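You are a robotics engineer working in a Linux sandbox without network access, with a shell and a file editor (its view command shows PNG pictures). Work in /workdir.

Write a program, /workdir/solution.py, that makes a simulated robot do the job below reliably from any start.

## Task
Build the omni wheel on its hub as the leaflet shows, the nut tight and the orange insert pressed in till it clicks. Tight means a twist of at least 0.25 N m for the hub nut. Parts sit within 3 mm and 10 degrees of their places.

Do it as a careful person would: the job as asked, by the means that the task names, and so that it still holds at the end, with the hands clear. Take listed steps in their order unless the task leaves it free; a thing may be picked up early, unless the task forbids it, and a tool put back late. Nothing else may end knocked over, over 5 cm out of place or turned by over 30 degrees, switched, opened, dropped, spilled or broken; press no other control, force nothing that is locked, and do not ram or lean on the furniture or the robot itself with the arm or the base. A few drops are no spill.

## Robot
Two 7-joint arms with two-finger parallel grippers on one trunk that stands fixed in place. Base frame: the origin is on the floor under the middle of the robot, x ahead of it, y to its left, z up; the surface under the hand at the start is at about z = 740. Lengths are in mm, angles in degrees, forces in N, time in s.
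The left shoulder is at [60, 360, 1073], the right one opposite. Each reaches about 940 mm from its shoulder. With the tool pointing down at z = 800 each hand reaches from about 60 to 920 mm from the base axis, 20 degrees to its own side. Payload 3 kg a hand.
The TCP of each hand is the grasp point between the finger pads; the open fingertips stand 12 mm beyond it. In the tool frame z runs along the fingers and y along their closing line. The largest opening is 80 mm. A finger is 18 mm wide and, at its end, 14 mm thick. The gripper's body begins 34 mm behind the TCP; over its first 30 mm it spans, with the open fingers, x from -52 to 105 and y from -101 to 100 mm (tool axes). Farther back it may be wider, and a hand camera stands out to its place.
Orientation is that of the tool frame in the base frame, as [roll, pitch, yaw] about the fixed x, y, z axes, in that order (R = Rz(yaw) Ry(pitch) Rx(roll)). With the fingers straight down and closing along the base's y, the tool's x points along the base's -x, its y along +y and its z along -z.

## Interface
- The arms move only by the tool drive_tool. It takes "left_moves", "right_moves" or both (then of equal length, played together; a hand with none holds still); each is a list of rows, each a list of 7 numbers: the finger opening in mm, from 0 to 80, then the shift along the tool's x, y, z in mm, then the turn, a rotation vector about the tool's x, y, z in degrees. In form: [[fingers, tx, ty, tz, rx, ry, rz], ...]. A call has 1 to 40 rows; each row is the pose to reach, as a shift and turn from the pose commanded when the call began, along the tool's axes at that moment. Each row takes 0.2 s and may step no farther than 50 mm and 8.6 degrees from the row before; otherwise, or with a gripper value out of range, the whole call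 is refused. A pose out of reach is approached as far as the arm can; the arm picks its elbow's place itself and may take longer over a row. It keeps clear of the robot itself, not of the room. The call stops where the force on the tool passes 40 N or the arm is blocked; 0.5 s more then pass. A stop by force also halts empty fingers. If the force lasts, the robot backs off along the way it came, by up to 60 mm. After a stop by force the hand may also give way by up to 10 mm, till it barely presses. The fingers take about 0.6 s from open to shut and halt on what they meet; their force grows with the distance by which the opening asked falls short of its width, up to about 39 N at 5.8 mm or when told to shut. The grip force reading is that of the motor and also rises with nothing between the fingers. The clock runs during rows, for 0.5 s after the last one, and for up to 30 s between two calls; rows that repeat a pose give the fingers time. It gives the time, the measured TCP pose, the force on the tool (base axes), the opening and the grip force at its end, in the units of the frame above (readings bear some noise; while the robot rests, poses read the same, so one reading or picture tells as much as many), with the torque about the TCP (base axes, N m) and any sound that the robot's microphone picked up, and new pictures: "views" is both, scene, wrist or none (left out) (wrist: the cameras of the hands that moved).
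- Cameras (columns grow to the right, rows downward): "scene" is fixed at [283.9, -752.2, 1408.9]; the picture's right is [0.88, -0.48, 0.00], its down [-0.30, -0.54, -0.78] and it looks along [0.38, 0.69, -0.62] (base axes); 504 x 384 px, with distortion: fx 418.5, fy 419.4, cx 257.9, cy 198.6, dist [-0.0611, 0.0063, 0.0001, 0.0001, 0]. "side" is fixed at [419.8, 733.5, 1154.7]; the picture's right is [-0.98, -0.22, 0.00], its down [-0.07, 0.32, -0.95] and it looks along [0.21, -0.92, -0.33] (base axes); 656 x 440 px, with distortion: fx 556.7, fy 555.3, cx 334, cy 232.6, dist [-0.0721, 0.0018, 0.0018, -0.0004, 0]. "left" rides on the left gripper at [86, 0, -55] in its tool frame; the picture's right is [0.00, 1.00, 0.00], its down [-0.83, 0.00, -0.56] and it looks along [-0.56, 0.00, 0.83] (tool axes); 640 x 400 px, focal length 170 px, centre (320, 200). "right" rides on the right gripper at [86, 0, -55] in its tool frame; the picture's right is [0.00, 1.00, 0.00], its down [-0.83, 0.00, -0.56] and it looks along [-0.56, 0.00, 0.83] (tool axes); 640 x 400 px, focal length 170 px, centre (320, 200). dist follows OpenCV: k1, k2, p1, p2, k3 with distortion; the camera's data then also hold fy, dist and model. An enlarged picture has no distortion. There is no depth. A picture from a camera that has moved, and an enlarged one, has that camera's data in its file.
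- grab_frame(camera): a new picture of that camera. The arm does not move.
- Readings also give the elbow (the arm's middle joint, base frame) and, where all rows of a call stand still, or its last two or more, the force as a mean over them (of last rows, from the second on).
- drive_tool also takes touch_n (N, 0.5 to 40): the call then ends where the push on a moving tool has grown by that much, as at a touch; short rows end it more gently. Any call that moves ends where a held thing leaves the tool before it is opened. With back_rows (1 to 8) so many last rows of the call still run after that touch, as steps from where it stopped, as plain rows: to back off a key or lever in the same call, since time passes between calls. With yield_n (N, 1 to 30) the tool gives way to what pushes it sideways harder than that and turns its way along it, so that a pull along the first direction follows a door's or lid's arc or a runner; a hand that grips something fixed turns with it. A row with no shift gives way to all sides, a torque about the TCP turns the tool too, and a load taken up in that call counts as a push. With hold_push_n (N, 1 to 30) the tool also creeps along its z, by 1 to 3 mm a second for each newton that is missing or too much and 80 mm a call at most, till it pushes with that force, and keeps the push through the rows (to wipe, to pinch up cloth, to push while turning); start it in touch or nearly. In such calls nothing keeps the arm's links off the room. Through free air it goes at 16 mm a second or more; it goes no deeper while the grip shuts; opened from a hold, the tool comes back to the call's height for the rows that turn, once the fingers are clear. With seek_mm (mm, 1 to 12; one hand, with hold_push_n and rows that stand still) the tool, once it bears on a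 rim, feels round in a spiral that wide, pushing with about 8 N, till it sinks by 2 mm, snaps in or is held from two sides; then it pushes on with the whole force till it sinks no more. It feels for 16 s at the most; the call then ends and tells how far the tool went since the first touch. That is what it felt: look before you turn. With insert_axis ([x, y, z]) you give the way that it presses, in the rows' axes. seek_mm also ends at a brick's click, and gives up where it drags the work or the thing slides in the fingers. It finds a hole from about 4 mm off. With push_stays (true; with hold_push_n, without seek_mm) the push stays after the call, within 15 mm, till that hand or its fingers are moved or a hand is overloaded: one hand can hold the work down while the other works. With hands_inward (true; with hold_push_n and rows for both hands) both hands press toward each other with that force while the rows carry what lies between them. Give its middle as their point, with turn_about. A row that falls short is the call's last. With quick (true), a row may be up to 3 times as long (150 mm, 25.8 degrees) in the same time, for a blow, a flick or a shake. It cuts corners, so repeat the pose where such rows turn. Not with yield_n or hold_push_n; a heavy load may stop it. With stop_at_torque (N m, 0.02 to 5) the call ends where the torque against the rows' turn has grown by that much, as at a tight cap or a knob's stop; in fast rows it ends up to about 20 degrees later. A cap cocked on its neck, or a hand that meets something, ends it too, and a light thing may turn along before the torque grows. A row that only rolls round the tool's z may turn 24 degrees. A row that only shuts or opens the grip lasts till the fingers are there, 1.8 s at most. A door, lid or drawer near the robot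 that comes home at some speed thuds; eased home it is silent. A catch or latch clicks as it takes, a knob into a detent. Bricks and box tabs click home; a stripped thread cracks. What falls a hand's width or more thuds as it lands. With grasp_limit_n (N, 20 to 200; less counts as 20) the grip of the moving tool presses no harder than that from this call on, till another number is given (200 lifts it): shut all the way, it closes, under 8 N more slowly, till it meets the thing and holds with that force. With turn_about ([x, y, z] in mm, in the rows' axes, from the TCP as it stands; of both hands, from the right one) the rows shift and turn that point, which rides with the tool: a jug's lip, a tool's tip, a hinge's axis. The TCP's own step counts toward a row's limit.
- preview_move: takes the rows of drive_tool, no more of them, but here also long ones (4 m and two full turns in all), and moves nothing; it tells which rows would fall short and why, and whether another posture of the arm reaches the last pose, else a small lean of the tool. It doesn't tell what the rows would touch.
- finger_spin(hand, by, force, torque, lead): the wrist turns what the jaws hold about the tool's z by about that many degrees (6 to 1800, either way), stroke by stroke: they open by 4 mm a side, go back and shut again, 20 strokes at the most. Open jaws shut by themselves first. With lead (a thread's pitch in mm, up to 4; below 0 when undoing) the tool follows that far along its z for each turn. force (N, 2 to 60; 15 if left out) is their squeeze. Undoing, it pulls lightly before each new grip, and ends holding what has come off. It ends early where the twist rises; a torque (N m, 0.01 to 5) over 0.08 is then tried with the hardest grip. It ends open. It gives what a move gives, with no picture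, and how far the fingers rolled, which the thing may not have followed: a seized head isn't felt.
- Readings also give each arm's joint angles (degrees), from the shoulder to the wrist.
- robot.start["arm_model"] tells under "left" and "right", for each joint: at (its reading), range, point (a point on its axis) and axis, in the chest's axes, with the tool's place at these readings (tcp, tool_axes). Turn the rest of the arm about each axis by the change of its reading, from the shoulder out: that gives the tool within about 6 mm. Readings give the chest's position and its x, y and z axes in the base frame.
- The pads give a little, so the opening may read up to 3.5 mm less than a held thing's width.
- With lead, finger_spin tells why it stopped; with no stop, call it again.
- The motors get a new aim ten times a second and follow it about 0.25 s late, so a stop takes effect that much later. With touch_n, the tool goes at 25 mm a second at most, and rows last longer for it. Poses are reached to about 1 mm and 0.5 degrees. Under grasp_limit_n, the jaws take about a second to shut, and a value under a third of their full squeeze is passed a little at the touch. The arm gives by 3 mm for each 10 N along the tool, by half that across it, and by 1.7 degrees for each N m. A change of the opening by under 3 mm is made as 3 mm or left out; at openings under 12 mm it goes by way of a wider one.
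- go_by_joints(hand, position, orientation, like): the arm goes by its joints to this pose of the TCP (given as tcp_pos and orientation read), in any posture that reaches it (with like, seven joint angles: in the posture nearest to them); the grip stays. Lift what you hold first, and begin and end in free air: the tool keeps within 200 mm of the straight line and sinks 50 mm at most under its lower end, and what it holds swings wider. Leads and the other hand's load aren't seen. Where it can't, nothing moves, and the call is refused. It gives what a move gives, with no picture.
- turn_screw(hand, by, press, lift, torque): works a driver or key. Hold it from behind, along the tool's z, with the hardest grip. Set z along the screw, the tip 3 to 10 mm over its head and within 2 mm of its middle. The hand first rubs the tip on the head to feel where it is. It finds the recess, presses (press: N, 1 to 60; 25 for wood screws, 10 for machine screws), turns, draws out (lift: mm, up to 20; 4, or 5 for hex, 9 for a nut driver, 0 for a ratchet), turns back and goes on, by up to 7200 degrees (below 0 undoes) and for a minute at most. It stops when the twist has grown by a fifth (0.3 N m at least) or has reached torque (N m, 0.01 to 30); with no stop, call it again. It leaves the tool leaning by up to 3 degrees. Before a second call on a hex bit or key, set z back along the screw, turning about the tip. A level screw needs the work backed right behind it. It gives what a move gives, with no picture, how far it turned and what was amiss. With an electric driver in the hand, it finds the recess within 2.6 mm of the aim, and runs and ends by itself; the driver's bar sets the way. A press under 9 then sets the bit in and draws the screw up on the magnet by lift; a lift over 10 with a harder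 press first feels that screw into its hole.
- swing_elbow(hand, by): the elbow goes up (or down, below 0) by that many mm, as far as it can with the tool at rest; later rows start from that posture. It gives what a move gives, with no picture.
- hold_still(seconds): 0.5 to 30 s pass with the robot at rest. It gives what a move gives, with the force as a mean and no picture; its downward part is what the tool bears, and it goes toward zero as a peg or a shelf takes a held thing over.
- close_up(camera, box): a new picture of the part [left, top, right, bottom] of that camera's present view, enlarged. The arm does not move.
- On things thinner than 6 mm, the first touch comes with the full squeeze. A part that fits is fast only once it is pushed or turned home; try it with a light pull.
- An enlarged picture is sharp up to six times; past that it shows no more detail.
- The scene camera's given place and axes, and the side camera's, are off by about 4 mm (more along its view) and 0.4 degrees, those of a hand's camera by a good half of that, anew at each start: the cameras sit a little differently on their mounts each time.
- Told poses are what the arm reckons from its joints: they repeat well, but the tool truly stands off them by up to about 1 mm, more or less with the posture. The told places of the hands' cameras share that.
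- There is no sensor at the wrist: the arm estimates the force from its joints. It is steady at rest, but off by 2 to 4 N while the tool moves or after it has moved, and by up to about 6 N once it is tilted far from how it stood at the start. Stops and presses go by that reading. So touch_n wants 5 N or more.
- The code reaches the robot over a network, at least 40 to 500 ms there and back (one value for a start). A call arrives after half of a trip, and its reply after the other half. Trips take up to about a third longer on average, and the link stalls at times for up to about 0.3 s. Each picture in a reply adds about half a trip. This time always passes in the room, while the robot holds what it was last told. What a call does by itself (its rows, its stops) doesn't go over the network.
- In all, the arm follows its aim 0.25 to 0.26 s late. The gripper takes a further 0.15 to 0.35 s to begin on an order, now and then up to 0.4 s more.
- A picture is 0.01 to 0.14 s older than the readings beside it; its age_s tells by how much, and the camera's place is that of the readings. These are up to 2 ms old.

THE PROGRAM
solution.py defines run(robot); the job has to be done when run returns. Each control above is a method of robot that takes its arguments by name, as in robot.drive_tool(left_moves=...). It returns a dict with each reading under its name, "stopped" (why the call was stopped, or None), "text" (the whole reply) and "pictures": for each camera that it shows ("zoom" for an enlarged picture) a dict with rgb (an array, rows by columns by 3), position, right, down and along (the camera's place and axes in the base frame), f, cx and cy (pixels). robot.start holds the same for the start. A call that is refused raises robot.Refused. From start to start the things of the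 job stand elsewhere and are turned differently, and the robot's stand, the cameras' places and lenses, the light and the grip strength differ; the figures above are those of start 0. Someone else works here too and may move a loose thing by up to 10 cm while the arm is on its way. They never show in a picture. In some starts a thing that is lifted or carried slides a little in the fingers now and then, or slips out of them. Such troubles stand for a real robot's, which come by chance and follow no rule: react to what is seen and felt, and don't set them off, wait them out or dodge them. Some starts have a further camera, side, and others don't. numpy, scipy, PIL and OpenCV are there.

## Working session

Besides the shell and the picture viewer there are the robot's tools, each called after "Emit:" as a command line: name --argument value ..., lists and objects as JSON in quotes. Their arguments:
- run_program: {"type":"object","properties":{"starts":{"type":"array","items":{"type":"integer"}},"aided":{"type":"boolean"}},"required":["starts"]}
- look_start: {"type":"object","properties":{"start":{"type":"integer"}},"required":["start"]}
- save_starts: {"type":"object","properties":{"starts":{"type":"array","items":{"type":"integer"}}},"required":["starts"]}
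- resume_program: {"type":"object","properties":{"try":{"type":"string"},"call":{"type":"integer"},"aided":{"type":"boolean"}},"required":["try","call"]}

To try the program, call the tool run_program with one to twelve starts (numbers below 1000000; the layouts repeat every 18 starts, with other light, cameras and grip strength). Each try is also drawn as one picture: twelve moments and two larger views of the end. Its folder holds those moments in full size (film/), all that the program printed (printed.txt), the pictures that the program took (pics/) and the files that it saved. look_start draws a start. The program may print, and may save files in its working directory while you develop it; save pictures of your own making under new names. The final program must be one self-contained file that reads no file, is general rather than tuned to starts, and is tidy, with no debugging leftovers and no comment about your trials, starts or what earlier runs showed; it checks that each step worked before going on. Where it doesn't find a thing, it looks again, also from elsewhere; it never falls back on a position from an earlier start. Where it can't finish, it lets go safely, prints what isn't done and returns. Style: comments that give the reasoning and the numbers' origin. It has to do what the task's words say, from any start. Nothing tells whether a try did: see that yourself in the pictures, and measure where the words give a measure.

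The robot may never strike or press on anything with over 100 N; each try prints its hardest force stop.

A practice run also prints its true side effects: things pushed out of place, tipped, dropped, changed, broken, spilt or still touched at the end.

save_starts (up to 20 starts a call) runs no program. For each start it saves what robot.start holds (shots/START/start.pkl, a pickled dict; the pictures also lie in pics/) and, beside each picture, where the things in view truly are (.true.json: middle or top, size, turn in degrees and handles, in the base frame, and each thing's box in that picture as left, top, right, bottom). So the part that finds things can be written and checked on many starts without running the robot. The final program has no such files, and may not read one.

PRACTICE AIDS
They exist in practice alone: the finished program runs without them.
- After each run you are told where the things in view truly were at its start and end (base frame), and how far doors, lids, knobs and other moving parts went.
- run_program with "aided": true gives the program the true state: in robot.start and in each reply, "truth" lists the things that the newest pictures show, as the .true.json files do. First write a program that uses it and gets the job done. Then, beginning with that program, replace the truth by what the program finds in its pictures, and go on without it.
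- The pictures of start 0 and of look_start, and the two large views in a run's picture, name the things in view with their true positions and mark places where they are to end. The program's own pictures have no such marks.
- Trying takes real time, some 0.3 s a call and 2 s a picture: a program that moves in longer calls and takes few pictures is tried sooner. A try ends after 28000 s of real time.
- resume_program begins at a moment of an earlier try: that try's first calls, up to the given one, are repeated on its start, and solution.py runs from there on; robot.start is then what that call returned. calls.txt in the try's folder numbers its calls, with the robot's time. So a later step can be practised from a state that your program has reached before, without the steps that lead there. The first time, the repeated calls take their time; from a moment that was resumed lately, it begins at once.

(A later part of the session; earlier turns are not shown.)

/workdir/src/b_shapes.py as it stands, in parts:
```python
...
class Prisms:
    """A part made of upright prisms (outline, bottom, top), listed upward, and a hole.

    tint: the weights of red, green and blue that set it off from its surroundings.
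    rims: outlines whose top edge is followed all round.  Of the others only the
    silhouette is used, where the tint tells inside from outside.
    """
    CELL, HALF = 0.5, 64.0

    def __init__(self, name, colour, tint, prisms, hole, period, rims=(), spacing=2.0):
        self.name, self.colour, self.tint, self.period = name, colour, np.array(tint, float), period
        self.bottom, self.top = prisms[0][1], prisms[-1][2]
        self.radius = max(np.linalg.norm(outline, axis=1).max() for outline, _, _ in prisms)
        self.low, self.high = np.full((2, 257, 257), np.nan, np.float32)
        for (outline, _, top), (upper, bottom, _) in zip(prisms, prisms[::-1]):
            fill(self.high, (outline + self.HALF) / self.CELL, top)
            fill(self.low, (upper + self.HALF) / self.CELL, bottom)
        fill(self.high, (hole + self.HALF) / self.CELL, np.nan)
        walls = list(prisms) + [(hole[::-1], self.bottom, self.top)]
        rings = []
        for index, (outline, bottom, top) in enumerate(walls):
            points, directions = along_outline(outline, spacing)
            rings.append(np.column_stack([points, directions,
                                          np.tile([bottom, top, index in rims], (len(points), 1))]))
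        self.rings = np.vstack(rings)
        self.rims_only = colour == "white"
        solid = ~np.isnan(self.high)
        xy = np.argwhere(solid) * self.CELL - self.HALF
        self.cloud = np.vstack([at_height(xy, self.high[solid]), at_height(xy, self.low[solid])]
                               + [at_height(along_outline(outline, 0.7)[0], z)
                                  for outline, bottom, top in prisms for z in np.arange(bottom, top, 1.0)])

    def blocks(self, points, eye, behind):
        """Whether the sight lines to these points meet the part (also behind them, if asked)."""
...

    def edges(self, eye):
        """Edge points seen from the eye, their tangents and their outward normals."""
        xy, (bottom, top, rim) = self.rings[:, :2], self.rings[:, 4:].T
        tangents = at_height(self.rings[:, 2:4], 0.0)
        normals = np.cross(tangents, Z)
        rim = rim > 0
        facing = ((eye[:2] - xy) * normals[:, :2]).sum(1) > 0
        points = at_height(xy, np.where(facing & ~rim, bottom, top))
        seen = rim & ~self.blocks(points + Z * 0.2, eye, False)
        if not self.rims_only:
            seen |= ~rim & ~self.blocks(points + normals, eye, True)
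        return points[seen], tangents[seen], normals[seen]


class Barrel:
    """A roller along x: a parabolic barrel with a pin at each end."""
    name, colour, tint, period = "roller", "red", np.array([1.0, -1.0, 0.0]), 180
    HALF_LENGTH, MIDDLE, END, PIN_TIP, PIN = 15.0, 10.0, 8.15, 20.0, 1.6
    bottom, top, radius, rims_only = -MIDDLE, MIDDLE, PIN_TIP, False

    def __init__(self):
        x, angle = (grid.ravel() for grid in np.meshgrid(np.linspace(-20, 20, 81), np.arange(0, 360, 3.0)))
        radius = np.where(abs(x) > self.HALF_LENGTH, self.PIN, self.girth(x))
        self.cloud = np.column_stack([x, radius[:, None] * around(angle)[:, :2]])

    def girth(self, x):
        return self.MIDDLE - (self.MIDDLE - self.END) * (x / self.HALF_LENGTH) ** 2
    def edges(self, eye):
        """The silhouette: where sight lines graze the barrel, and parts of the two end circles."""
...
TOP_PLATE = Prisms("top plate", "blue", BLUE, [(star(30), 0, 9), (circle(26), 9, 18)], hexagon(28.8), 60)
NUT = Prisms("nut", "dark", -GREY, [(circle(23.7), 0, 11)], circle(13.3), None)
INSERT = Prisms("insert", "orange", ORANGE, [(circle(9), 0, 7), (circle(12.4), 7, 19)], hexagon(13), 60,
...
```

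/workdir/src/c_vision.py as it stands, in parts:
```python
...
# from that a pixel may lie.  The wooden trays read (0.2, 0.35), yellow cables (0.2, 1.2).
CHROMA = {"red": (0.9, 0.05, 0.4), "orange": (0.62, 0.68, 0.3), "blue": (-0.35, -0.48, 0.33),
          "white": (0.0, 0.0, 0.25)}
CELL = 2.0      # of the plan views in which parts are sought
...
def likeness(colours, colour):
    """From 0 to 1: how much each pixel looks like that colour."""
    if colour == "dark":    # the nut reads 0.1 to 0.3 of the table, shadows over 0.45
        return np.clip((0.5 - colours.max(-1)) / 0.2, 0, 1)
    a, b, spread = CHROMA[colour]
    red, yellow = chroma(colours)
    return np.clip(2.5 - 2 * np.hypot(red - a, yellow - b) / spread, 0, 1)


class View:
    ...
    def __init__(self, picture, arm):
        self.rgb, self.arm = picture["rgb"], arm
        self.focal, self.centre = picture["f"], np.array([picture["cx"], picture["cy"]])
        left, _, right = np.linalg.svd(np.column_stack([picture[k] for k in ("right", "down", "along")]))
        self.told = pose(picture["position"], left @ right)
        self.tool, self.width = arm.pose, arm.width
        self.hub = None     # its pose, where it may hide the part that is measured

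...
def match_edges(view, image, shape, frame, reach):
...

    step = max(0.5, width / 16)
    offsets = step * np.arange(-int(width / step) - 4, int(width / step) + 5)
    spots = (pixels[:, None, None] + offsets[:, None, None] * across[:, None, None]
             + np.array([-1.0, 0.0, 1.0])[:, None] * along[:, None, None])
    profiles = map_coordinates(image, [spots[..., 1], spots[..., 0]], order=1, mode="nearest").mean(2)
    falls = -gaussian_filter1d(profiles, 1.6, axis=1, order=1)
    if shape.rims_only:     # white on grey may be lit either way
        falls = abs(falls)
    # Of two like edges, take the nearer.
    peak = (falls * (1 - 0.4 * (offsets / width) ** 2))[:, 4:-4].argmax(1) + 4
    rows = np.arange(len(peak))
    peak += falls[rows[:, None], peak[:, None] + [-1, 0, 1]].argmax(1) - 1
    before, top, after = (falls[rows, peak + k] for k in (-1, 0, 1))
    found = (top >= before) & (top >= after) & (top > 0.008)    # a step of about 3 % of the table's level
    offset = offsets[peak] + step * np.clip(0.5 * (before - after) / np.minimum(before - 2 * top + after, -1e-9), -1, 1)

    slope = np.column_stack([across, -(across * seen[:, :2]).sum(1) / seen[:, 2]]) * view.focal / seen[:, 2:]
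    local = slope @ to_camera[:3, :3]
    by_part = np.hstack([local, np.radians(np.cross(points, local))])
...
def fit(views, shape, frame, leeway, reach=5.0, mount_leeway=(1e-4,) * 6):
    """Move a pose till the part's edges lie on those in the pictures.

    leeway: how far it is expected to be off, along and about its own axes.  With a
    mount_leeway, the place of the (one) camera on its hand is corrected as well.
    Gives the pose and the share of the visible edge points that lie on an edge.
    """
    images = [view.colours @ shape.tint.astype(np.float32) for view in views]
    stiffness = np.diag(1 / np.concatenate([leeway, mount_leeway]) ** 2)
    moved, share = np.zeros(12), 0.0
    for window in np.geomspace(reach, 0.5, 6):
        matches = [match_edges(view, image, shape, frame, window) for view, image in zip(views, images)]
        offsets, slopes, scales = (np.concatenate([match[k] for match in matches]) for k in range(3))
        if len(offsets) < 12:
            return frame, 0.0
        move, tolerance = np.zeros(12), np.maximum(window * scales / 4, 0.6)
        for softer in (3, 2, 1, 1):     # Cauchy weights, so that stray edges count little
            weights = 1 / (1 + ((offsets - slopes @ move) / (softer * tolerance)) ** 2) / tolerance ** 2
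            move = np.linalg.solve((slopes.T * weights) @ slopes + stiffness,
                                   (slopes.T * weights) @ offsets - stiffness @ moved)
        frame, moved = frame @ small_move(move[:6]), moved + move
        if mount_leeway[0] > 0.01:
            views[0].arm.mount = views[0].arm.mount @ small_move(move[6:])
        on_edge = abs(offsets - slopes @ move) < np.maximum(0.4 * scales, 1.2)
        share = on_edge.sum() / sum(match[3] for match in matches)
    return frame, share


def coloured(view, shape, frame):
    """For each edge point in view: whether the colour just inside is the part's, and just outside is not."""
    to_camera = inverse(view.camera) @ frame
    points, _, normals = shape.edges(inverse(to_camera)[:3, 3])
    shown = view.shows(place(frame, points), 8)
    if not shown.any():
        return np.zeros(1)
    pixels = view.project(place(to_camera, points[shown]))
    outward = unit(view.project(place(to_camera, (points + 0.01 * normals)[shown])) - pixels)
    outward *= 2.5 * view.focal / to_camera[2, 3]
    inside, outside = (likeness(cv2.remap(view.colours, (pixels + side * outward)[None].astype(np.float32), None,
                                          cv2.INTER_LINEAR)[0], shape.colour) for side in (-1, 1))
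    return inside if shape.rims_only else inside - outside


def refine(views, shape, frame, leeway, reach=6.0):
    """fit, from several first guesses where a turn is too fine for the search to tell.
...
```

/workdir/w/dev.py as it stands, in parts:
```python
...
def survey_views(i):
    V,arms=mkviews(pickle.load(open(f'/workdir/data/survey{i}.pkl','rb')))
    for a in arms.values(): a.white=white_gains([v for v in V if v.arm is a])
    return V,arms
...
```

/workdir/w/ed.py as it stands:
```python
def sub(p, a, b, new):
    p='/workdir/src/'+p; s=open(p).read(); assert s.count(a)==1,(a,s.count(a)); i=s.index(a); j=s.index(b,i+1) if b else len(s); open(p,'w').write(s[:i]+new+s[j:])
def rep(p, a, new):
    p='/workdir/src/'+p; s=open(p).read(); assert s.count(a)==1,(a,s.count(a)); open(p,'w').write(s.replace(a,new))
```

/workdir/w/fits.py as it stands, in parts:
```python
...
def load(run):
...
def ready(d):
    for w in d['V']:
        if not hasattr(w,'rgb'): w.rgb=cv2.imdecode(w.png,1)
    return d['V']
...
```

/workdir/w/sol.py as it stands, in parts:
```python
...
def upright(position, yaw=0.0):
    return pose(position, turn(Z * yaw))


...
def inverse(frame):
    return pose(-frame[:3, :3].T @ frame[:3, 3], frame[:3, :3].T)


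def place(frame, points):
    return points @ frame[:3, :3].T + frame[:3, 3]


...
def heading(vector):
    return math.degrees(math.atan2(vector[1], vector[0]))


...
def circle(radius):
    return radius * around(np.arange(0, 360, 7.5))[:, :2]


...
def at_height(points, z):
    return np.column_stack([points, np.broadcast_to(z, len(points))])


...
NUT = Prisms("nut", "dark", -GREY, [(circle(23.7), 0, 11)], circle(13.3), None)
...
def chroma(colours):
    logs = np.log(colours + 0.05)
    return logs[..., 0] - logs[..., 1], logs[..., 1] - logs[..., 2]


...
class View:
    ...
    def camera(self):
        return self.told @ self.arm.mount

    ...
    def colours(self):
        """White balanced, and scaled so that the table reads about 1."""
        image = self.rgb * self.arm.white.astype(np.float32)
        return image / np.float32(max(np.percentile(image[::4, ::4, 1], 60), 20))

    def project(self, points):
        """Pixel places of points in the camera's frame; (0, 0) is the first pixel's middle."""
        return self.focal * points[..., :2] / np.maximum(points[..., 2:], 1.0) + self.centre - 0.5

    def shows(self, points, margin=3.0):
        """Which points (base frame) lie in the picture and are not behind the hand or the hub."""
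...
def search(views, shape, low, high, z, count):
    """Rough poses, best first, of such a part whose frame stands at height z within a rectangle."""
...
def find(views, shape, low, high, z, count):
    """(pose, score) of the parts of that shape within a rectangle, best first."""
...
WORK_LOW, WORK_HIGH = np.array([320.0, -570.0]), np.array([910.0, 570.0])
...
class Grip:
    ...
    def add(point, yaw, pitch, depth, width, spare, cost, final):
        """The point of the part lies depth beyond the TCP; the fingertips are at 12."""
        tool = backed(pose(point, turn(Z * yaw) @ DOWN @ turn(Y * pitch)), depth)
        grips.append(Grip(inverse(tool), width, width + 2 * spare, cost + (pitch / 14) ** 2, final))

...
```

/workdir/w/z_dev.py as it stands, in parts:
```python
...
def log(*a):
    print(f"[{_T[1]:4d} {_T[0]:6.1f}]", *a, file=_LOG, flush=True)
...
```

```bash
cd /workdir; grep -h "! " runs/024_start11/log.txt runs/024_start15/log.txt | grep -v "touch\|finger_spin" | cut -c1-250; grep -B12 -A6 "closed to 25" runs/024_start8/log.txt | cut -c1-220
```

```text
[  57  134.8]    ! drive_tool stopped in row 13 (right hand): the force on the tool changed by as much as was asked; the commanded pose now lies on the row's line, as far along as the tool got None [1.7, 1.0, -0.7] [-0.7, -0.1, 3.4]
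[  75  161.2]    ! drive_tool stopped in row 9 (right hand): the force on the tool changed by as much as was asked; the commanded pose now lies on the row's line, as far along as the tool got None [1.1, 2.4, 0.6] [-2.1, -1.2, 0.5]
[ 123  229.5]    ! drive_tool stopped in row 6 (right hand): the force on the tool changed by as much as was asked; the commanded pose now lies on the row's line, as far along as the tool got None [0.5, 1.0, -0.2] [-1.8, -0.7, 2.7]
[ 232  397.4]    ! drive_tool stopped in row 21 (left hand): the force on the tool changed by as much as was asked; the commanded pose now lies on the row's line, as far along as the tool got None [0.9, 1.5, -2.5] [-0.8, -0.7, 1.3]
[ 236  401.8]    ! drive_tool stopped in row 5 (left hand): the force on the tool changed by as much as was asked; the commanded pose now lies on the row's line, as far along as the tool got None [-4.4, 4.6, -1.6] [-0.8, -0.7, 1.4]
[ 238  404.1]    ! drive_tool stopped in row 3 (left hand): the force on the tool changed by as much as was asked; the commanded pose now lies on the row's line, as far along as the tool got None [-5.8, 5.0, -1.0] [-0.8, -0.6, 1.4]
[ 244  413.3]    ! drive_tool stopped in row 20 (left hand): the force on the tool changed by as much as was asked; the commanded pose now lies on the row's line, as far along as the tool got None [-0.4, 2.5, -2.2] [-1.2, -0.5, 1.5]
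[ 252  421.2]    ! drive_tool stopped in row 4 (left hand): the force on the tool changed by as much as was asked; the commanded pose now lies on the row's line, as far along as the tool got None [-0.2, 2.0, -2.9] [-1.3, -0.5, 1.5]
[ 257  426.5]    ! drive_tool stopped in row 5 (left hand): the force on the tool changed by as much as was asked; the commanded pose now lies on the row's line, as far along as the tool got None [-3.2, 0.2, -3.2] [-1.3, -0.5, 1.4]
[ 264  433.4]    ! drive_tool stopped in row 4 (left hand): the force on the tool changed by as much as was asked; the commanded pose now lies on the row's line, as far along as the tool got None [-1.6, 2.5, -2.3] [-1.4, -0.2, 1.5]
[ 283  460.5]    ! drive_tool stopped in row 1 (left hand): the force on the tool passed its limit at 40 N (the readings are from after the stop); the commanded pose is now the measured one None [0.9, 1.4, 1.8] [-1.0, 0.2, 1.1]
[ 296  476.0]    ! drive_tool stopped in row 9 (left hand): the force on the tool changed by as much as was asked; the commanded pose now lies on the row's line, as far along as the tool got None [1.0, 2.3, 0.5] [-0.2, 0.0, 1.3]
[ 326  518.5]    ! drive_tool stopped in row 1 (left hand): the force on the tool passed its limit at 40 N (the readings are from after the stop); the commanded pose is now the measured one None [-0.4, 2.2, -1.8] [-1.3, -0.6, 1.1]
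[ 445  694.9]    ! drive_tool stopped in row 6 (right hand): the force on the tool changed by as much as was asked; the commanded pose now lies on the row's line, as far along as the tool got None [0.5, 1.6, -1.0] [-0.9, -2.2, 2.2]
[ 477  831.9]    ! drive_tool stopped in row 6 (right hand): the force on the tool changed by as much as was asked; the commanded pose now lies on the row's line, as far along as the tool got None [-0.1, 0.3, -2.2] [-1.1, -0.1, 1.6]
[ 481  836.4]    ! drive_tool stopped in row 5 (right hand): the force on the tool changed by as much as was asked; the commanded pose now lies on the row's line, as far along as the tool got None [-0.1, 0.3, -2.4] [-1.9, -1.0, 1.4]
[ 489  844.8]    ! drive_tool stopped in row 5 (right hand): the force on the tool changed by as much as was asked; the commanded pose now lies on the row's line, as far along as the tool got None [-1.1, -0.4, -1.9] [-0.8, -0.7, 2.1]
[ 495  851.1]    ! drive_tool stopped in row 5 (right hand): the force on the tool changed by as much as was asked; the commanded pose now lies on the row's line, as far along as the tool got None [-0.4, 0.6, -2.0] [-0.4, -0.8, 1.7]
[ 498  854.8]    ! drive_tool stopped in row 6 (right hand): the force on the tool changed by as much as was asked; the commanded pose now lies on the row's line, as far along as the tool got None [-0.4, 0.1, -1.8] [-1.3, -0.3, 1.9]
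[ 500  857.5]    ! drive_tool stopped in row 5 (right hand): the force on the tool changed by as much as was asked; the commanded pose now lies on the row's line, as far along as the tool got None [-0.1, -0.1, -2.6] [-1.6, -0.5, 2.2]
[ 507  864.9]    ! drive_tool stopped in row 6 (right hand): the force on the tool changed by as much as was asked; the commanded pose now lies on the row's line, as far along as the tool got None [-0.1, -0.4, -2.8] [-1.0, -0.5, 2.3]
[ 516  873.5]    ! drive_tool stopped in row 3 (right hand): the force on the tool changed by as much as was asked; the commanded pose now lies on the row's line, as far along as the tool got None [0.2, -0.5, -2.9] [-1.2, -0.9, 1.7]
[ 518  880.5]    ! drive_tool stopped in row 14 (right hand): the force on the tool changed by as much as was asked; the commanded pose now lies on the row's line, as far along as the tool got None [0.2, 2.7, -0.8] [-0.8, -1.3, 2.1]
[ 566  969.5]    ! drive_tool stopped in row 6 (left hand): the force on the tool changed by as much as was asked; the commanded pose now lies on the row's line, as far along as the tool got None [0.3, 2.7, -0.1] [-1.8, -1.0, 1.8]
[ 572  979.3]    ! drive_tool stopped in row 10 (left hand): the force on the tool changed by as much as was asked; the commanded pose now lies on the row's line, as far along as the tool got None [0.6, 0.2, 0.9] [-1.0, -0.9, 1.8]
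[ 575  984.7]    ! drive_tool None snap [-10.2, 7.4, 21.5] [-0.9, -0.9, 1.8]
[  67  147.4]    ! drive_tool stopped in row 14 (left hand): the force on the tool changed by as much as was asked; the commanded pose now lies on the row's line, as far along as the tool got None [1.1, -0.8, -1.4] [-0.6, 0.0, 2.7]
[ 109  202.6]    ! drive_tool stopped in row 9 (left hand): the force on the tool changed by as much as was asked; the commanded pose now lies on the row's line, as far along as the tool got None [0.3, -0.3, 0.1] [1.3, -1.5, 1.2]
[ 278  443.7]    ! drive_tool stopped in row 9 (left hand): the force on the tool changed by as much as was asked; the commanded pose now lies on the row's line, as far along as the tool got None [0.1, -0.9, 0.8] [-1.0, -2.3, -0.3]
[ 394  609.6]    ! drive_tool stopped in row 9 (right hand): the force on the tool changed by as much as was asked; the commanded pose now lies on the row's line, as far along as the tool got None [0.9, 1.1, -0.9] [0.0, 0.4, 0.8]
[ 426  748.6]    ! drive_tool stopped in row 1 (right hand): the force on the tool passed its limit at 40 N (the readings are from after the stop); the commanded pose is now the measured one None [-1.8, 0.9, -0.7] [-1.0, -0.4, 3.1]
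[ 427  751.5]    ! drive_tool stopped in row 11 (right hand): the force on the tool changed by as much as was asked; the commanded pose now lies on the row's line, as far along as the tool got None [-0.3, 0.0, -0.9] [-0.1, -1.0, 5.3]
[ 433  756.8]    ! drive_tool stopped in row 4 (right hand): the force on the tool passed its limit at 42 N (the readings are from after the stop); the commanded pose is now the measured one None [-1.9, 0.5, -2.0] [-0.9, -0.2, 6.4]
[ 173  313.9]    fit white plate 0.95 [768.94  54.04 740.42] h35.4 t0.1 d[-0.19 -0.43 -0.64][-0.11  0.07  0.01]
[ 175  317.2]    aligned [-0.36 -0.25 -0.26][0.11 0.2  0.09]
[ 178  322.5]    got w41.2 held [ 2.37 -0.   36.43]
[ 180  325.8]    fit white plate 0.80 [690.71 -92.23 831.67] h-30.5 t0.6 d[ 1.34 -1.12 -0.66][-0.22  0.02 -0.08]
[ 180  325.8]    held [ 2.3  -1.75 37.09] [ 2.94  5.86 45.35]
[ 183  329.3]    aligned [ 0.04  0.2  -0.57][-0.05  0.17  0.04]
[ 183  329.3]    from [687.4 -90.8 862.1]
[ 185  338.5]    lowered by 52.6 f6: [687.8 -91.  810. ]
[ 189  343.1]    fit white plate 0.84 [689.68 -92.12 773.25] h30.1 t0.1 d[-0.14 -0.19 -0.16][-0.07  0.12 -0.01]
[ 190  343.1] PICK roller left c1.5 w30 o37.0 [657.19 169.95 753.08] h83.8 t0.0 -> [638.36 -90.73 795.78] lean [ 0. -0.] [ 0. -0.] yaw -6 0
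[ 192  348.0]    fit roller 0.78 [657.52 169.9  752.53] h97.1 t5.8 d[-0.01 -0.33 -0.55][-0.07  5.81 13.2 ]
[ 194  351.6]    aligned [-0.75  0.08 -0.55][ 0.04 -0.09  0.02]
[ 197  361.3] TROUBLE the fingers closed to 25.0 mm on the roller
[ 204  375.8]    fit white plate 0.83 [690.   -92.06 773.31] h30.1 t0.0 d[-0.75 -1.17  0.23][-0.02  0.01  0.06]
[ 204  375.8]    fit white plate 0.83 [690.   -92.06 773.31] h30.1 t0.0 d[-0.83 -1.12  0.23][-0.02  0.01 -3.94]
[ 204  375.8]    fit white plate 0.83 [690.   -92.06 773.31] h30.1 t0.0 d[-0.66 -1.22  0.23][-0.02  0.01  4.06]
[ 204  375.8]    fit roller 0.10 [718.04 -44.53 792.48] h147.7 t0.1 d[-0.64 -3.47 -0.01][ 0.    0.05 -2.4 ]
[ 204  375.8]    fit roller 0.11 [663.75 -43.56 792.53] h-148.5 t0.1 d[-1.63 -3.42  0.04][-0.   -0.05  1.42]
[ 204  375.8]    fit roller 0.11 [634.31 -91.36 792.46] h-90.9 t0.0 d[-0.82 -4.   -0.05][-0.   -0.02 -0.99]
```

```bash
cd /workdir; short(){ sed -E 's/drive_tool stopped in row ([0-9]+) \([a-z]+ hand\): the force on the tool changed by as much as was asked; the commanded pose now lies on the row.s line, as far along as the tool got/touch r\1/; s/\(the readings are from after the stop\); the commanded pose is now the measured one//' | cut -c1-200; }; awk '$2+0>=268 && $2+0<=292' runs/024_start11/log.txt | short; awk '$1>=277 && $1<=286' runs/024_start11/joints.txt | cut -c1-230;  awk '$1>=321 && $1<=328' runs/024_start11/joints.txt | cut -c1-230; awk '$2+0>=224 && $2+0<=267' runs/024_start11/log.txt | short
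```

```text
[ 269  437.9]    aligned [ 0.16  0.05 -0.3 ][ 0.21 -0.04 -0.23]
[ 269  437.9]    from [691.6  11.3 818.4]
[ 270  440.5]    lowered by 11.3 f6: [691.3  11.1 808.6]
[ 274  445.4]    fit white plate 0.83 [690.85  11.11 772.41] h30.9 t0.1 d[ 0.   -0.44  0.23][-0.12  0.07 -0.74]
[ 275  445.4] PICK roller left c0.0 w30 o37.0 [ 503.76 -106.57  749.53] h179.9 t0.0 -> [663.48  55.36 795.53] lean [ 0. -0.] [ 0. -0.] yaw -90 -59
[ 278  453.3]    fit roller 1.00 [ 502.82 -105.98  748.24] h179.5 t3.3 d[ 0.93 -0.59 -1.28][ 0.04  3.33 -0.42]
[ 281  457.2]    aligned [-0.82 -0.02 -0.06][0.1  0.3  0.03]
[ 283  460.5]    ! drive_tool stopped in row 1 (left hand): the force on the tool passed its limit at 40 N  None [0.9, 1.4, 1.8] [-1.0, 0.2, 1.1]
[ 284  461.8]    got w29.1 held [ 0.14  0.   17.05]
[ 286  465.1]    fit roller 0.66 [665.5   55.68 815.05] h-148.8 t0.2 d[-1.77  0.6   0.1 ][-0.   -0.18  0.13]
[ 286  465.1]    held [-0.46  1.77 16.95] [ 0.14 -0.14 89.87]
[ 287  465.1]    fit white plate 0.61 [690.87  11.5  771.96] h31.0 t0.1 d[ 0.99 -0.01 -0.87][0.08 0.03 0.07]
[ 287  465.1]    fit white plate 0.44 [690.91  11.44 771.87] h36.2 t0.1 d[ 0.98 -0.15 -0.96][0.04 0.05 1.34]
[ 287  465.1]    fit white plate 0.61 [690.87  11.5  771.96] h31.0 t0.1 d[ 0.99  0.06 -0.87][0.08 0.03 4.07]
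277 drive_tool 453.3 ([503.0, -106.5, 815.4], [179.9, 0.1, 90.0], [28.0, 38.9, 19.5, 105.1, -19.4, 39.1, -31.3], 37.4, 0.1, [-0.3, 0.9, -2.1])
279 drive_tool 454.6 ([504.4, -106.0, 800.2], [179.8, 0.2, 89.5], [28.4, 40.7, 18.9, 104.6, -20.2, 37.8, -31.4], 37.4, 0.1, [0.8, 1.3, 0.6])
280 drive_tool 456.3 ([501.7, -105.2, 779.3], [-179.9, -0.3, 89.5], [29.2, 43.0, 18.0, 103.9, -21.0, 36.6, -30.8], 37.4, 0.1, [0.7, 2.6, -0.6])
281 drive_tool 457.2 ([502.8, -106.8, 779.7], [-179.9, -0.3, 89.5], [29.2, 43.3, 18.0, 103.4, -21.0, 36.9, -30.8], 37.4, 0.1, [0.1, 1.8, -2.0])
282 drive_tool 459.4 ([503.4, -105.9, 763.4], [179.8, 0.2, 89.5], [29.6, 45.0, 17.3, 103.2, -21.7, 34.8, -30.4], 37.4, 0.0, [0.1, 2.5, -0.1])
283 drive_tool 460.5 ([503.0, -106.0, 765.3], [179.8, 0.1, 89.5], [29.5, 44.8, 17.4, 103.3, -21.6, 35.0, -30.4], 29.1, 23.7, [0.9, 1.4, 1.8])
284 drive_tool 461.8 ([503.1, -106.1, 765.3], [179.8, 0.1, 89.5], [29.6, 44.8, 17.4, 103.2, -21.7, 35.0, -30.4], 29.1, 23.7, [0.9, 1.2, 1.8])
285 drive_tool 465.1 ([663.7, 55.2, 832.0], [179.9, 0.2, 121.1], [16.0, 40.5, 12.1, 97.1, -11.4, 43.4, -25.4], 29.1, 23.9, [-0.2, 2.2, -2.6])
321 drive_tool 512.3 ([417.4, -96.1, 815.8], [-179.7, 0.1, 167.9], [43.4, 29.0, 8.2, 120.6, -7.4, 30.6, 44.8], 38.0, 0.0, [-1.1, 1.8, 0.5])
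323 drive_tool 513.6 ([419.7, -96.6, 799.7], [179.8, 0.0, 168.0], [43.9, 31.3, 7.5, 119.5, -8.2, 29.8, 45.5], 38.0, 0.0, [0.6, 2.0, -1.7])
324 drive_tool 515.1 ([419.0, -95.6, 780.0], [179.8, 0.0, 168.0], [44.3, 33.8, 6.9, 119.0, -8.7, 27.8, 45.8], 38.0, 0.1, [-0.5, 1.2, -1.1])
325 drive_tool 517.2 ([419.7, -96.7, 763.9], [-180.0, 0.2, 168.0], [44.6, 36.1, 6.5, 118.4, -9.1, 25.8, 46.1], 38.0, 0.0, [0.6, 0.9, -0.6])
326 drive_tool 518.5 ([419.7, -96.5, 764.0], [-179.9, 0.2, 168.0], [44.6, 36.0, 6.6, 118.5, -9.1, 25.7, 46.0], 29.1, 24.3, [-0.4, 2.2, -1.8])
327 drive_tool 519.8 ([419.9, -96.4, 764.0], [-179.9, 0.3, 168.0], [44.6, 36.0, 6.5, 118.5, -9.1, 25.7, 46.0], 29.1, 23.9, [-0.3, 2.1, -1.8])
328 drive_tool 523.1 ([638.7, 10.6, 832.6], [179.9, -0.1, -179.2], [28.5, 39.8, 2.9, 97.1, -2.8, 43.4, 33.7], 29.1, 24.2, [-0.7, 1.2, -2.2])
[ 231  392.4]    aligned [ 0.89 -0.49  0.41][-0.19 -0.24 -0.13]
[ 231  392.4]    from [691.5   9.8 858.7]
[ 232  397.4]    ! touch r21 None [0.9, 1.5, -2.5] [-0.8, -0.7, 1.3]
[ 232  397.4]    lowered by 51.6 f6: [691.   10.8 831.9]
[ 235  400.1]    aligned [0.09 0.27 0.1 ][-0.08 -0.04  0.07]
[ 235  400.1]    from [691.5  10.9 833.8]
[ 236  401.8]    ! touch r5 None [-4.4, 4.6, -1.6] [-0.8, -0.7, 1.4]
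[ 236  401.8]    lowered by 26.7 f6: [692.   11.  832.5]
[ 237  402.7]    aligned [-0.1   0.04  1.1 ][ 0.12 -0.24  0.07]
[ 237  402.7]    from [691.8  10.9 833.4]
[ 238  404.1]    ! touch r3 None [-5.8, 5.0, -1.0] [-0.8, -0.6, 1.4]
[ 238  404.1]    lowered by 26.3 f6: [691.9  10.9 833. ]
[ 243  408.6]    aligned [-0.19 -0.16 -0.5 ][ 0.01 -0.04 -0.23]
[ 243  408.6]    from [692.   10.8 835.5]
[ 244  413.3]    ! touch r20 None [-0.4, 2.5, -2.2] [-1.2, -0.5, 1.5]
[ 244  413.3]    lowered by 28.4 f6: [691.1  10.7 812.1]
[ 251  419.7]    aligned [0.41 0.14 0.1 ][-0.09  0.16  0.07]
[ 251  419.7]    from [691.4  10.6 814. ]
[ 252  421.2]    ! touch r4 None [-0.2, 2.0, -2.9] [-1.3, -0.5, 1.5]
[ 252  421.2]    lowered by 6.9 f6: [691.   10.7 813.3]
[ 256  424.8]    aligned [0.14 0.06 0.2 ][-0.18  0.06  0.47]
[ 256  424.8]    from [691.6  10.7 815.1]
[ 257  426.5]    ! touch r5 None [-3.2, 0.2, -3.2] [-1.3, -0.5, 1.4]
[ 257  426.5]    lowered by 8.0 f6: [691.6  10.5 813.7]
[ 263  431.9]    aligned [ 0.11  0.13 -0.5 ][-0.19 -0.44 -0.23]
[ 263  431.9]    from [692.1  11.1 816.2]
[ 264  433.4]    ! touch r4 None [-1.6, 2.5, -2.3] [-1.4, -0.2, 1.5]
[ 264  433.4]    lowered by 9.1 f6: [691.8  11.1 816.1]
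```

```bash
cd /workdir; cat > w/t_low.py <<'E'
import sys,re,glob
for r in sys.argv[1:]:
    cur=None;out=[]
    for l in open(f'/workdir/runs/{r}/log.txt'):
        m=re.search(r'PICK (\w+)',l)
        if m: cur=[m.group(1)]; out.append(cur)
        m=re.search(r'lowered by .* f(\d+): \[(.*)\]',l)
        if m: cur.append(round(float(m.group(2).split()[2]),1))
        if 'TROUBLE' in l: out.append(['T:'+l.split('TROUBLE')[1].strip()[:40]])
        if 'set down' in l: cur.append('down')
    print(r, ' '.join((str(len(o)-1) if o[0]=='roller' and 'down' not in o else '['+' '.join(map(str,o))+']') for o in out))
E
python w/t_low.py $(cd runs; ls -d 024*)
```

```text
024_start1 1 1 1 2 1 1 [white 812.8 808.3] 1 1 1 1 1 [roller 756.4 down] 2 [top 818.4] [nut 832.8] [insert 845.1 845.0 843.9 847.3 846.4]
024_start11 [roller 757.3 down] 1 1 2 1 1 1 [roller 757.6 down] [white 831.9 832.5 833.0 812.1 813.3 813.7 816.1 808.6] 1 1 1 1 1 1 [top 818.1] [nut 832.7] [insert 845.4 845.5 845.2 845.3 845.5 845.5 845.5 845.2 763.8 down] [T:the insert caught on the hub] [insert 842.9 852.5 846.1]
024_start12 [nut 758.1 down] 1 1 1 1 1 1 [white 809.2] 1 2 1 1 1 1 [top 825.5 817.6] [nut 835.1] [insert 844.4 848.1 847.2]
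024_start13 1 1 1 1 1 1 [white 847.5 813.3 809.3] 1 1 1 1 1 1 [top 819.1] [nut 833.5] [T:the nut does not sit in its place] [T:no loose nut is in sight] [T:no loose nut is in sight] [T:no loose nut is in sight]
024_start14 [nut] [T:the nut is no longer where it was] [roller 756.7 down] 1 1 1 1 1 1 [white 808.5] 1 1 1 1 1 1 [top 823.1 818.9] [nut 833.2] [insert 846.4 846.3 845.5 846.2 846.2 846.2 846.0 846.0 764.4 down] [T:the insert caught on the hub] [insert 844.5 844.5 839.0 847.8 847.1]
024_start15 [roller 756.6 down] [nut 754.5 down] 1 1 1 1 1 1 [white 808.9] 1 1 1 1 1 1 [top 818.3] [nut 834.8] [insert 846.8 858.5 858.4] [T:the insert did not click] [insert] [T:the insert is no longer where it was] [T:no loose insert is in sight] [T:no loose insert is in sight]
024_start16 [roller 757.1 down] 1 1 1 1 1 2 [white 807.9] 1 1 1 1 1 1 [top 823.7 818.9] [nut 832.9] [insert 845.7 854.0 847.1]
024_start17 [insert 762.7 down] 1 1 1 1 1 1 [roller 755.6 down] [white 812.2 808.7] 1 1 1 1 1 1 [top 825.0 824.9 817.8] [nut 831.5] [insert 843.6 843.4 843.0 847.5 846.4]
024_start6 1 1 1 2 1 1 [white 810.7] 1 1 1 1 1 1 [top 817.2] [nut 838.8] [insert 843.6 843.6 843.4 842.8 846.5]
024_start7 [roller 756.3 down] [roller 756.1 down] 1 1 1 1 1 1 [white 849.2 815.9 812.4] 1 1 1 1 1 1 [top 817.7] [nut 832.0] [insert 845.7 845.4 839.9 847.3 846.3]
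024_start8 1 1 1 1 1 1 [white 810.0] 0 [T:the fingers closed to 25.0 mm on the rol] 1 1 1 1 1 [roller 765.4 down] 2 [top 816.9] [nut 832.2] [insert 843.4 843.4 843.2 846.2] [T:the insert does not sit in its place]
024_start9 [insert 765.1 down] 1 1 1 1 1 1 [white] [T:the white plate slipped from the fingers] [white 808.2] 1 1 1 1 1 1 [top] [T:the fingers closed to 0.0 mm on the top ] [top 818.3] [nut 832.5] [insert 844.3 844.3 844.5 844.2 844.5 844.2 844.5 844.4 762.7 down] [T:the insert caught on the hub] [insert 844.0 844.1 844.1 844.0 844.1 844.0 844.2 843.9 762.5 down] [T:the insert caught on the hub] [insert 843.9 843.7 844.0 843.8 843.8 844.1 843.8 844.1 762.9 down] [T:the insert caught on the hub] [insert 842.5 842.5 842.5 841.8 851.9 846.1]
```

```bash
cd /workdir/w && cat > t_gl.py <<'E'
from fits import *
def px(run,call,pts):
    d=[d for d in load(run) if d['call']==call][0]; v=ready(d)[0]
    for x,y in pts:
        c=v.colours[y-2:y+3,x-2:x+3].mean((0,1)); print(run,call,(x,y),c,np.array(chroma(c)),'hue',round(float((c[0]-c[1])/(c[0]-c[2]+1e-6)),2),'sat',round(float(1-c.min()/c.max()),2))
px('024_start15',413,[(320,240),(320,310),(430,350),(230,350)])
px('024_start8',458,[(325,160),(325,205),(325,325),(250,270),(325,90),(200,200)])
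px('024_start8',421,[(335,140),(335,190),(335,300)])
px('024_start13',353,[(300,130),(300,320),(170,230),(300,80),(550,360),(30,120),(130,300)])
px('024_start9',779,[(325,130),(325,180),(325,300)])
px('024_start7',372,[(600,300),(560,330)])
E
python t_gl.py
```

```text
024_start15 413 (320, 240) [1.89 1.04 0.53] [0.57 0.64] hue 0.62 sat 0.72
024_start15 413 (320, 310) [1.93 1.25 0.98] [0.42 0.23] hue 0.72 sat 0.49
024_start15 413 (430, 350) [1.76 1.16 0.97] [0.4  0.18] hue 0.75 sat 0.45
024_start15 413 (230, 350) [1.75 1.14 0.86] [0.41 0.27] hue 0.68 sat 0.51
024_start8 458 (325, 160) [1.39 0.71 0.21] [0.64 1.06] hue 0.58 sat 0.85
024_start8 458 (325, 205) [2.7  1.66 1.06] [0.47 0.44] hue 0.63 sat 0.61
024_start8 458 (325, 325) [2.43 1.53 1.02] [0.45 0.39] hue 0.64 sat 0.58
024_start8 458 (250, 270) [2.3  1.4  0.89] [0.48 0.44] hue 0.64 sat 0.61
024_start8 458 (325, 90) [0.66 0.65 0.69] [ 0.02 -0.06] hue -0.55 sat 0.07
024_start8 458 (200, 200) [0.6  0.61 0.64] [-0.01 -0.06] hue 0.09 sat 0.07
024_start8 421 (335, 140) [0.84 0.46 0.22] [0.55 0.65] hue 0.61 sat 0.74
024_start8 421 (335, 190) [1.25 0.74 0.42] [0.5  0.51] hue 0.62 sat 0.66
024_start8 421 (335, 300) [1.3  0.77 0.43] [0.5  0.54] hue 0.61 sat 0.67
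024_start13 353 (300, 130) [0.92 0.91 0.96] [ 0.01 -0.05] hue -0.35 sat 0.05
024_start13 353 (300, 320) [0.97 0.95 0.99] [ 0.02 -0.04] hue -0.76 sat 0.05
024_start13 353 (170, 230) [0.67 0.66 0.68] [ 0.02 -0.04] hue -1.44 sat 0.04
024_start13 353 (300, 80) [0.14 0.12 0.19] [ 0.09 -0.32] hue -0.33 sat 0.35
024_start13 353 (550, 360) [1.64 1.3  0.87] [0.23 0.38] hue 0.45 sat 0.47
024_start13 353 (30, 120) [1.71 0.68 0.64] [0.87 0.06] hue 0.96 sat 0.62
024_start13 353 (130, 300) [1.28 0.49 0.47] [0.9  0.04] hue 0.97 sat 0.63
024_start9 779 (325, 130) [2.1  1.06 0.29] [0.66 1.2 ] hue 0.57 sat 0.86
024_start9 779 (325, 180) [2.38 1.33 0.63] [0.56 0.72] hue 0.6 sat 0.74
024_start9 779 (325, 300) [2.45 1.41 0.71] [0.54 0.65] hue 0.6 sat 0.71
024_start7 372 (600, 300) [1.1  0.93 0.67] [0.17 0.31] hue 0.41 sat 0.39
024_start7 372 (560, 330) [1.12 0.94 0.67] [0.17 0.32] hue 0.4 sat 0.4
```

```bash
cd /workdir/w && cat truth.py; cat > t_gl2.py <<'E'
from dev import *
for i in range(18):
    V,arms=survey_views(i)
    f=find(V,NUT,WORK_LOW,WORK_HIGH,742,3)
    fr=f[0][0]; ring=place(fr,at_height(circle(18),11))
    out=[]
    for v in V:
        if v.shows(ring,5).all():
            px=v.project(place(inverse(v.camera),ring)).astype(np.float32)
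            c=cv2.remap(v.colours,px[None],None,cv2.INTER_LINEAR)[0].max(-1)
            d=v.camera[:3,3]-fr[:3,3]
            out.append((round(math.degrees(math.acos(d[2]/np.linalg.norm(d)))),round(heading(d)),round(float(np.median(c)),2)))
    print(i,[round(s,2) for _,s in f],sorted(out))
E
python t_gl2.py
```

```text
import re,glob,pickle,json,numpy as np
def truth(i):
    out={}
    for f in glob.glob(f'/workdir/shots/{i%18}/**/*.true.json',recursive=True):
        d=json.load(open(f)); d=d if isinstance(d,list) else d.get('things',d)
        for t in d: out[(t['name'],tuple(t['centre']))]=t
    return list(out.values())
0 [np.float64(0.87)] [(10, -67, 0.21), (29, -164, 0.14), (34, 84, 0.34), (41, 129, 0.18)]
1 [np.float64(0.51)] [(12, -43, 0.26), (24, -162, 0.16), (33, 77, 0.39), (37, 125, 0.21), (46, -115, 0.24)]
2 [np.float64(0.75)] [(13, 142, 0.16), (35, -105, 0.18), (43, 101, 0.36)]
3 [np.float64(0.99)] [(26, 132, 0.17), (29, -125, 0.15)]
4 [np.float64(0.86)] [(5, -102, 0.17), (32, -173, 0.17), (36, 91, 0.31), (43, 130, 0.17), (46, -125, 0.19)]
5 [np.float64(0.88)] [(24, 159, 0.15), (37, -122, 0.15), (46, 113, 0.23)]
6 [np.float32(0.88)] [(15, 143, 0.16), (33, -109, 0.21), (40, 169, 0.16), (45, 103, 0.23), (46, -143, 0.14), (52, 130, 0.18)]
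7 [np.float64(0.72)] [(15, -122, 0.14), (29, 104, 0.23), (37, -162, 0.13), (42, 144, 0.19), (52, -125, 0.14), (56, 119, 0.28)]
8 [np.float64(0.86)] [(3, 30, 0.23), (28, 178, 0.14), (38, -86, 0.26), (38, 86, 0.23), (44, -125, 0.2), (44, 125, 0.16)]
9 [np.float32(0.71)] [(12, 107, 0.14), (29, -97, 0.17), (35, 162, 0.16), (41, -140, 0.14), (51, 123, 0.21)]
10 [np.float64(0.61)] [(19, 78, 0.17), (24, -81, 0.23), (33, 148, 0.17), (35, -140, 0.16), (52, 115, 0.26)]
11 [np.float64(0.72)] [(11, 77, 0.14), (31, -86, 0.18), (31, 162, 0.15), (39, -134, 0.14), (49, 119, 0.23)]
12 [np.float64(0.72)] [(28, 142, 0.2), (31, -132, 0.14), (47, 162, 0.18), (48, -156, 0.14), (57, 132, 0.22), (58, -128, 0.15)]
13 [np.float32(0.82)] [(23, -161, 0.16), (38, 120, 0.21), (45, -172, 0.14), (45, -114, 0.17), (50, 146, 0.18), (53, -138, 0.14)]
14 [np.float64(0.88)] [(21, 148, 0.17), (34, -119, 0.14), (44, 168, 0.17), (47, 107, 0.26), (48, -148, 0.14), (54, 132, 0.2), (59, -124, 0.18)]
15 [np.float64(0.93)] [(16, -152, 0.17), (36, 111, 0.24), (41, -171, 0.15), (43, -106, 0.06), (47, 142, 0.16), (51, -133, 0.04)]
16 [np.float32(0.9)] [(10, -78, 0.12), (31, -162, 0.13), (32, 87, 0.31), (40, 132, 0.16), (48, -120, 0.18)]
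17 [np.float64(1.0)] [(24, 141, 0.14), (33, -123, 0.24)]
```

```bash
cd /workdir && cp -r src w/src_024 && PYTHONPATH=w python - <<'E'
from ed import *
# shapes
rep('b_shapes.py','''    silhouette is used, where the tint tells inside from outside.
    """''','''    silhouette is used, where the tint tells inside from outside.
    rough: how far a true edge may lie off the outline.
    """''')
rep('b_shapes.py','''    def __init__(self, name, colour, tint, prisms, hole, period, rims=(), spacing=2.0):
        self.name, self.colour, self.tint, self.period = name, colour, np.array(tint, float), period
''','''    def __init__(self, name, colour, tint, prisms, hole, period, rims=(), spacing=2.0, rough=0.4):
        self.name, self.colour, self.tint, self.period = name, colour, np.array(tint, float), period
        self.rough = rough
''')
rep('b_shapes.py','''    def edges(self, eye):
        """Edge points seen from the eye, their tangents and their outward normals."""''','''    def edges(self, eye, with_rims=True):
        """Edge points seen from the eye, their tangents and their outward normals."""''')
rep('b_shapes.py','''        seen = rim & ~self.blocks(points + Z * 0.2, eye, False)''','''        seen = rim & ~self.blocks(points + Z * 0.2, eye, False) & with_rims''')
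rep('b_shapes.py','''    bottom, top, radius, rims_only = -MIDDLE, MIDDLE, PIN_TIP, False''','''    bottom, top, radius, rims_only, rough = -MIDDLE, MIDDLE, PIN_TIP, False, 0.4''')
rep('b_shapes.py','''    def edges(self, eye):
        """The silhouette: where''','''    def edges(self, eye, with_rims=True):
        """The silhouette: where''')
rep('b_shapes.py','''circle(13.3), None)''','''circle(13.3), None, rough=0.8)     # it is knurled''')
rep('c_vision.py','np.maximum(0.4 * scales, 1.2)','np.maximum(shape.rough * scales, 1.2)')
rep('c_vision.py','''    points, _, normals = shape.edges(inverse(to_camera)[:3, 3])
    shown = view.shows(place(frame, points), 8)''','''    points, _, normals = shape.edges(inverse(to_camera)[:3, 3], with_rims=shape.rims_only)
    shown = view.shows(place(frame, points), 8)''')
rep('c_vision.py','''    a, b, spread = CHROMA[colour]''','''    if colour == "orange":  # by its hue, which a gloss doesn't change: 0.57 to 0.75, wood 0.45, red 0.95
        red, green, blue = np.moveaxis(colours, -1, 0)
        hue = (red - green) / np.maximum(red - blue, 1e-3)
        return np.clip((0.18 - abs(hue - 0.66)) / 0.06, 0, 1) * (blue < 0.65 * red)
    a, b, spread = CHROMA[colour]''')
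rep('c_vision.py','''CHROMA = {"red": (0.9, 0.05, 0.4), "orange": (0.62, 0.68, 0.3), "blue": (-0.35, -0.48, 0.33),
          "white": (0.0, 0.0, 0.25)}''','''CHROMA = {"red": (0.9, 0.05, 0.4), "blue": (-0.35, -0.48, 0.33), "white": (0.0, 0.0, 0.25)}''')
rep('c_vision.py','''        falls = abs(falls)
''','''        falls = abs(falls)
    elif shape is NUT:      # its top may shine
        falls = np.maximum(falls, -0.5 * falls)
''')
E
cd w; cat > t_ni2.py <<'E'
from fits import *
import glob,os
for r in sorted(glob.glob('/workdir/runs/024*')):
    run=os.path.basename(r); F=load(run); seen=set(); out=[]
    for d in F:
        if d['shape'] in('nut','insert') and d['call'] not in seen:
            seen.add(d['call']); V=ready(d)
            f,s=refine(V,d['S'],d['guess'],d['leeway'],d['reach'])
            g=max(fit(V,d['S'],d['guess']@upright([0,0,0],by),d['leeway'],d['reach'])[1] for by in (0,20,-20))
            out.append(f"{d['call']}{d['shape'][0]} {d['result'][1]:.2f}>{s:.2f}/{g:.2f}"+(f" d{np.linalg.norm(f[:3,3]-d['result'][0][:3,3]):.1f}" if np.linalg.norm(f[:3,3]-d['result'][0][:3,3])>.3 else ''))
    print(run,' | '.join(out))
E
python t_ni2.py
```

```text
024_start1 355n 0.82>0.94/0.94 | 361n 0.55>0.55/1.00 | 374n 0.69>0.75/0.91 | 380i 0.77>0.94/0.94 | 387i 0.97>0.97/0.97 | 413i 0.67>0.98/0.98
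024_start11 434n 0.74>0.88/0.91 | 441n 0.63>0.63/0.94 | 455n 0.51>0.53/0.93 | 462i 0.90>0.90/0.90 | 469i 0.96>0.96/0.96 | 557i 0.88>0.88/0.88 | 564i 0.87>0.87/0.87 | 578i 0.80>0.95/0.95
024_start12 47n 0.65>0.77/0.84 | 367n 0.70>0.80/0.87 | 373n 0.80>0.83/0.96 | 387n 0.57>0.72/0.90 d0.7 | 393i 0.88>0.88/0.88 | 399i 0.84>0.84/0.84 | 414i 0.72>0.91/0.91
024_start13 335n 0.77>0.95/0.95 | 341n 0.46>0.46/0.98 | 353n 0.37>0.38/0.96 d3.5
024_start14 47n 0.38>-0.01/0.17 d14.6 | 376n 0.70>0.70/0.93 | 382n 0.59>0.59/0.90 | 393n 0.62>0.82/0.86 | 400i 0.89>0.98/0.98 | 406i 0.90>0.91/0.91 | 492i 0.85>0.85/0.85 | 498i 0.99>0.99/0.99 | 532i 0.76>0.95/0.95
024_start15 60n 0.77>0.94/0.97 | 381n 0.76>0.90/0.93 | 388n 0.43>0.43/0.97 | 401n 0.55>0.55/0.86 | 407i 0.92>0.92/0.92 | 413i 0.58>0.77/0.77 | 471i 0.36>0.36/0.36
024_start16 372n 0.79>0.94/1.00 | 380n 0.56>0.54/0.98 d0.4 | 396n 0.63>0.83/0.87 | 402i 0.96>0.96/0.96 | 409i 0.87>0.96/0.96 | 423i 0.85>1.00/1.00
024_start17 47i 0.91>0.91/0.91 | 374n 0.79>0.95/0.96 | 380n 0.64>0.64/0.99 | 395n 0.70>0.77/0.97 d1.3 | 401i 0.91>0.91/0.91 | 407i 0.96>0.96/0.96 | 440i 0.80>1.00/1.00
024_start6 326n 0.76>0.90/0.94 | 333n 0.30>0.30/0.72 d1.1 | 348n 0.62>0.85/0.93 | 354i 0.85>0.85/0.85 | 360i 0.96>0.96/0.96 | 400i 0.78>0.91/0.91
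024_start7 372n 0.76>0.88/0.88 | 378n 0.59>0.59/0.97 | 396n 0.46>0.46/0.93 | 402i 0.85>0.96/0.96 | 409i 0.90>0.90/0.90 | 439i 0.84>0.93/0.93
024_start8 394n 0.78>0.91/0.91 | 401n 0.54>0.54/0.94 | 415n 0.66>0.71/0.89 | 421i 0.95>0.96/0.96 | 427i 0.88>0.88/0.88 | 458i 0.39>0.99/0.99
024_start9 49i 0.81>1.00/1.00 | 434n 0.78>0.89/0.89 | 441n 0.61>0.61/0.94 | 453n 0.60>0.84/0.84 | 459i 0.80>0.91/0.91 | 466i 0.95>0.98/0.98 | 549i 0.87>0.93/0.93 | 555i 0.95>0.95/0.95 | 643i 0.83>0.91/0.91 | 650i 0.94>0.94/0.94 | 735i 0.85>0.95/0.95 | 741i 0.98>0.98/0.98 | 779i 0.64>0.98/0.98
```

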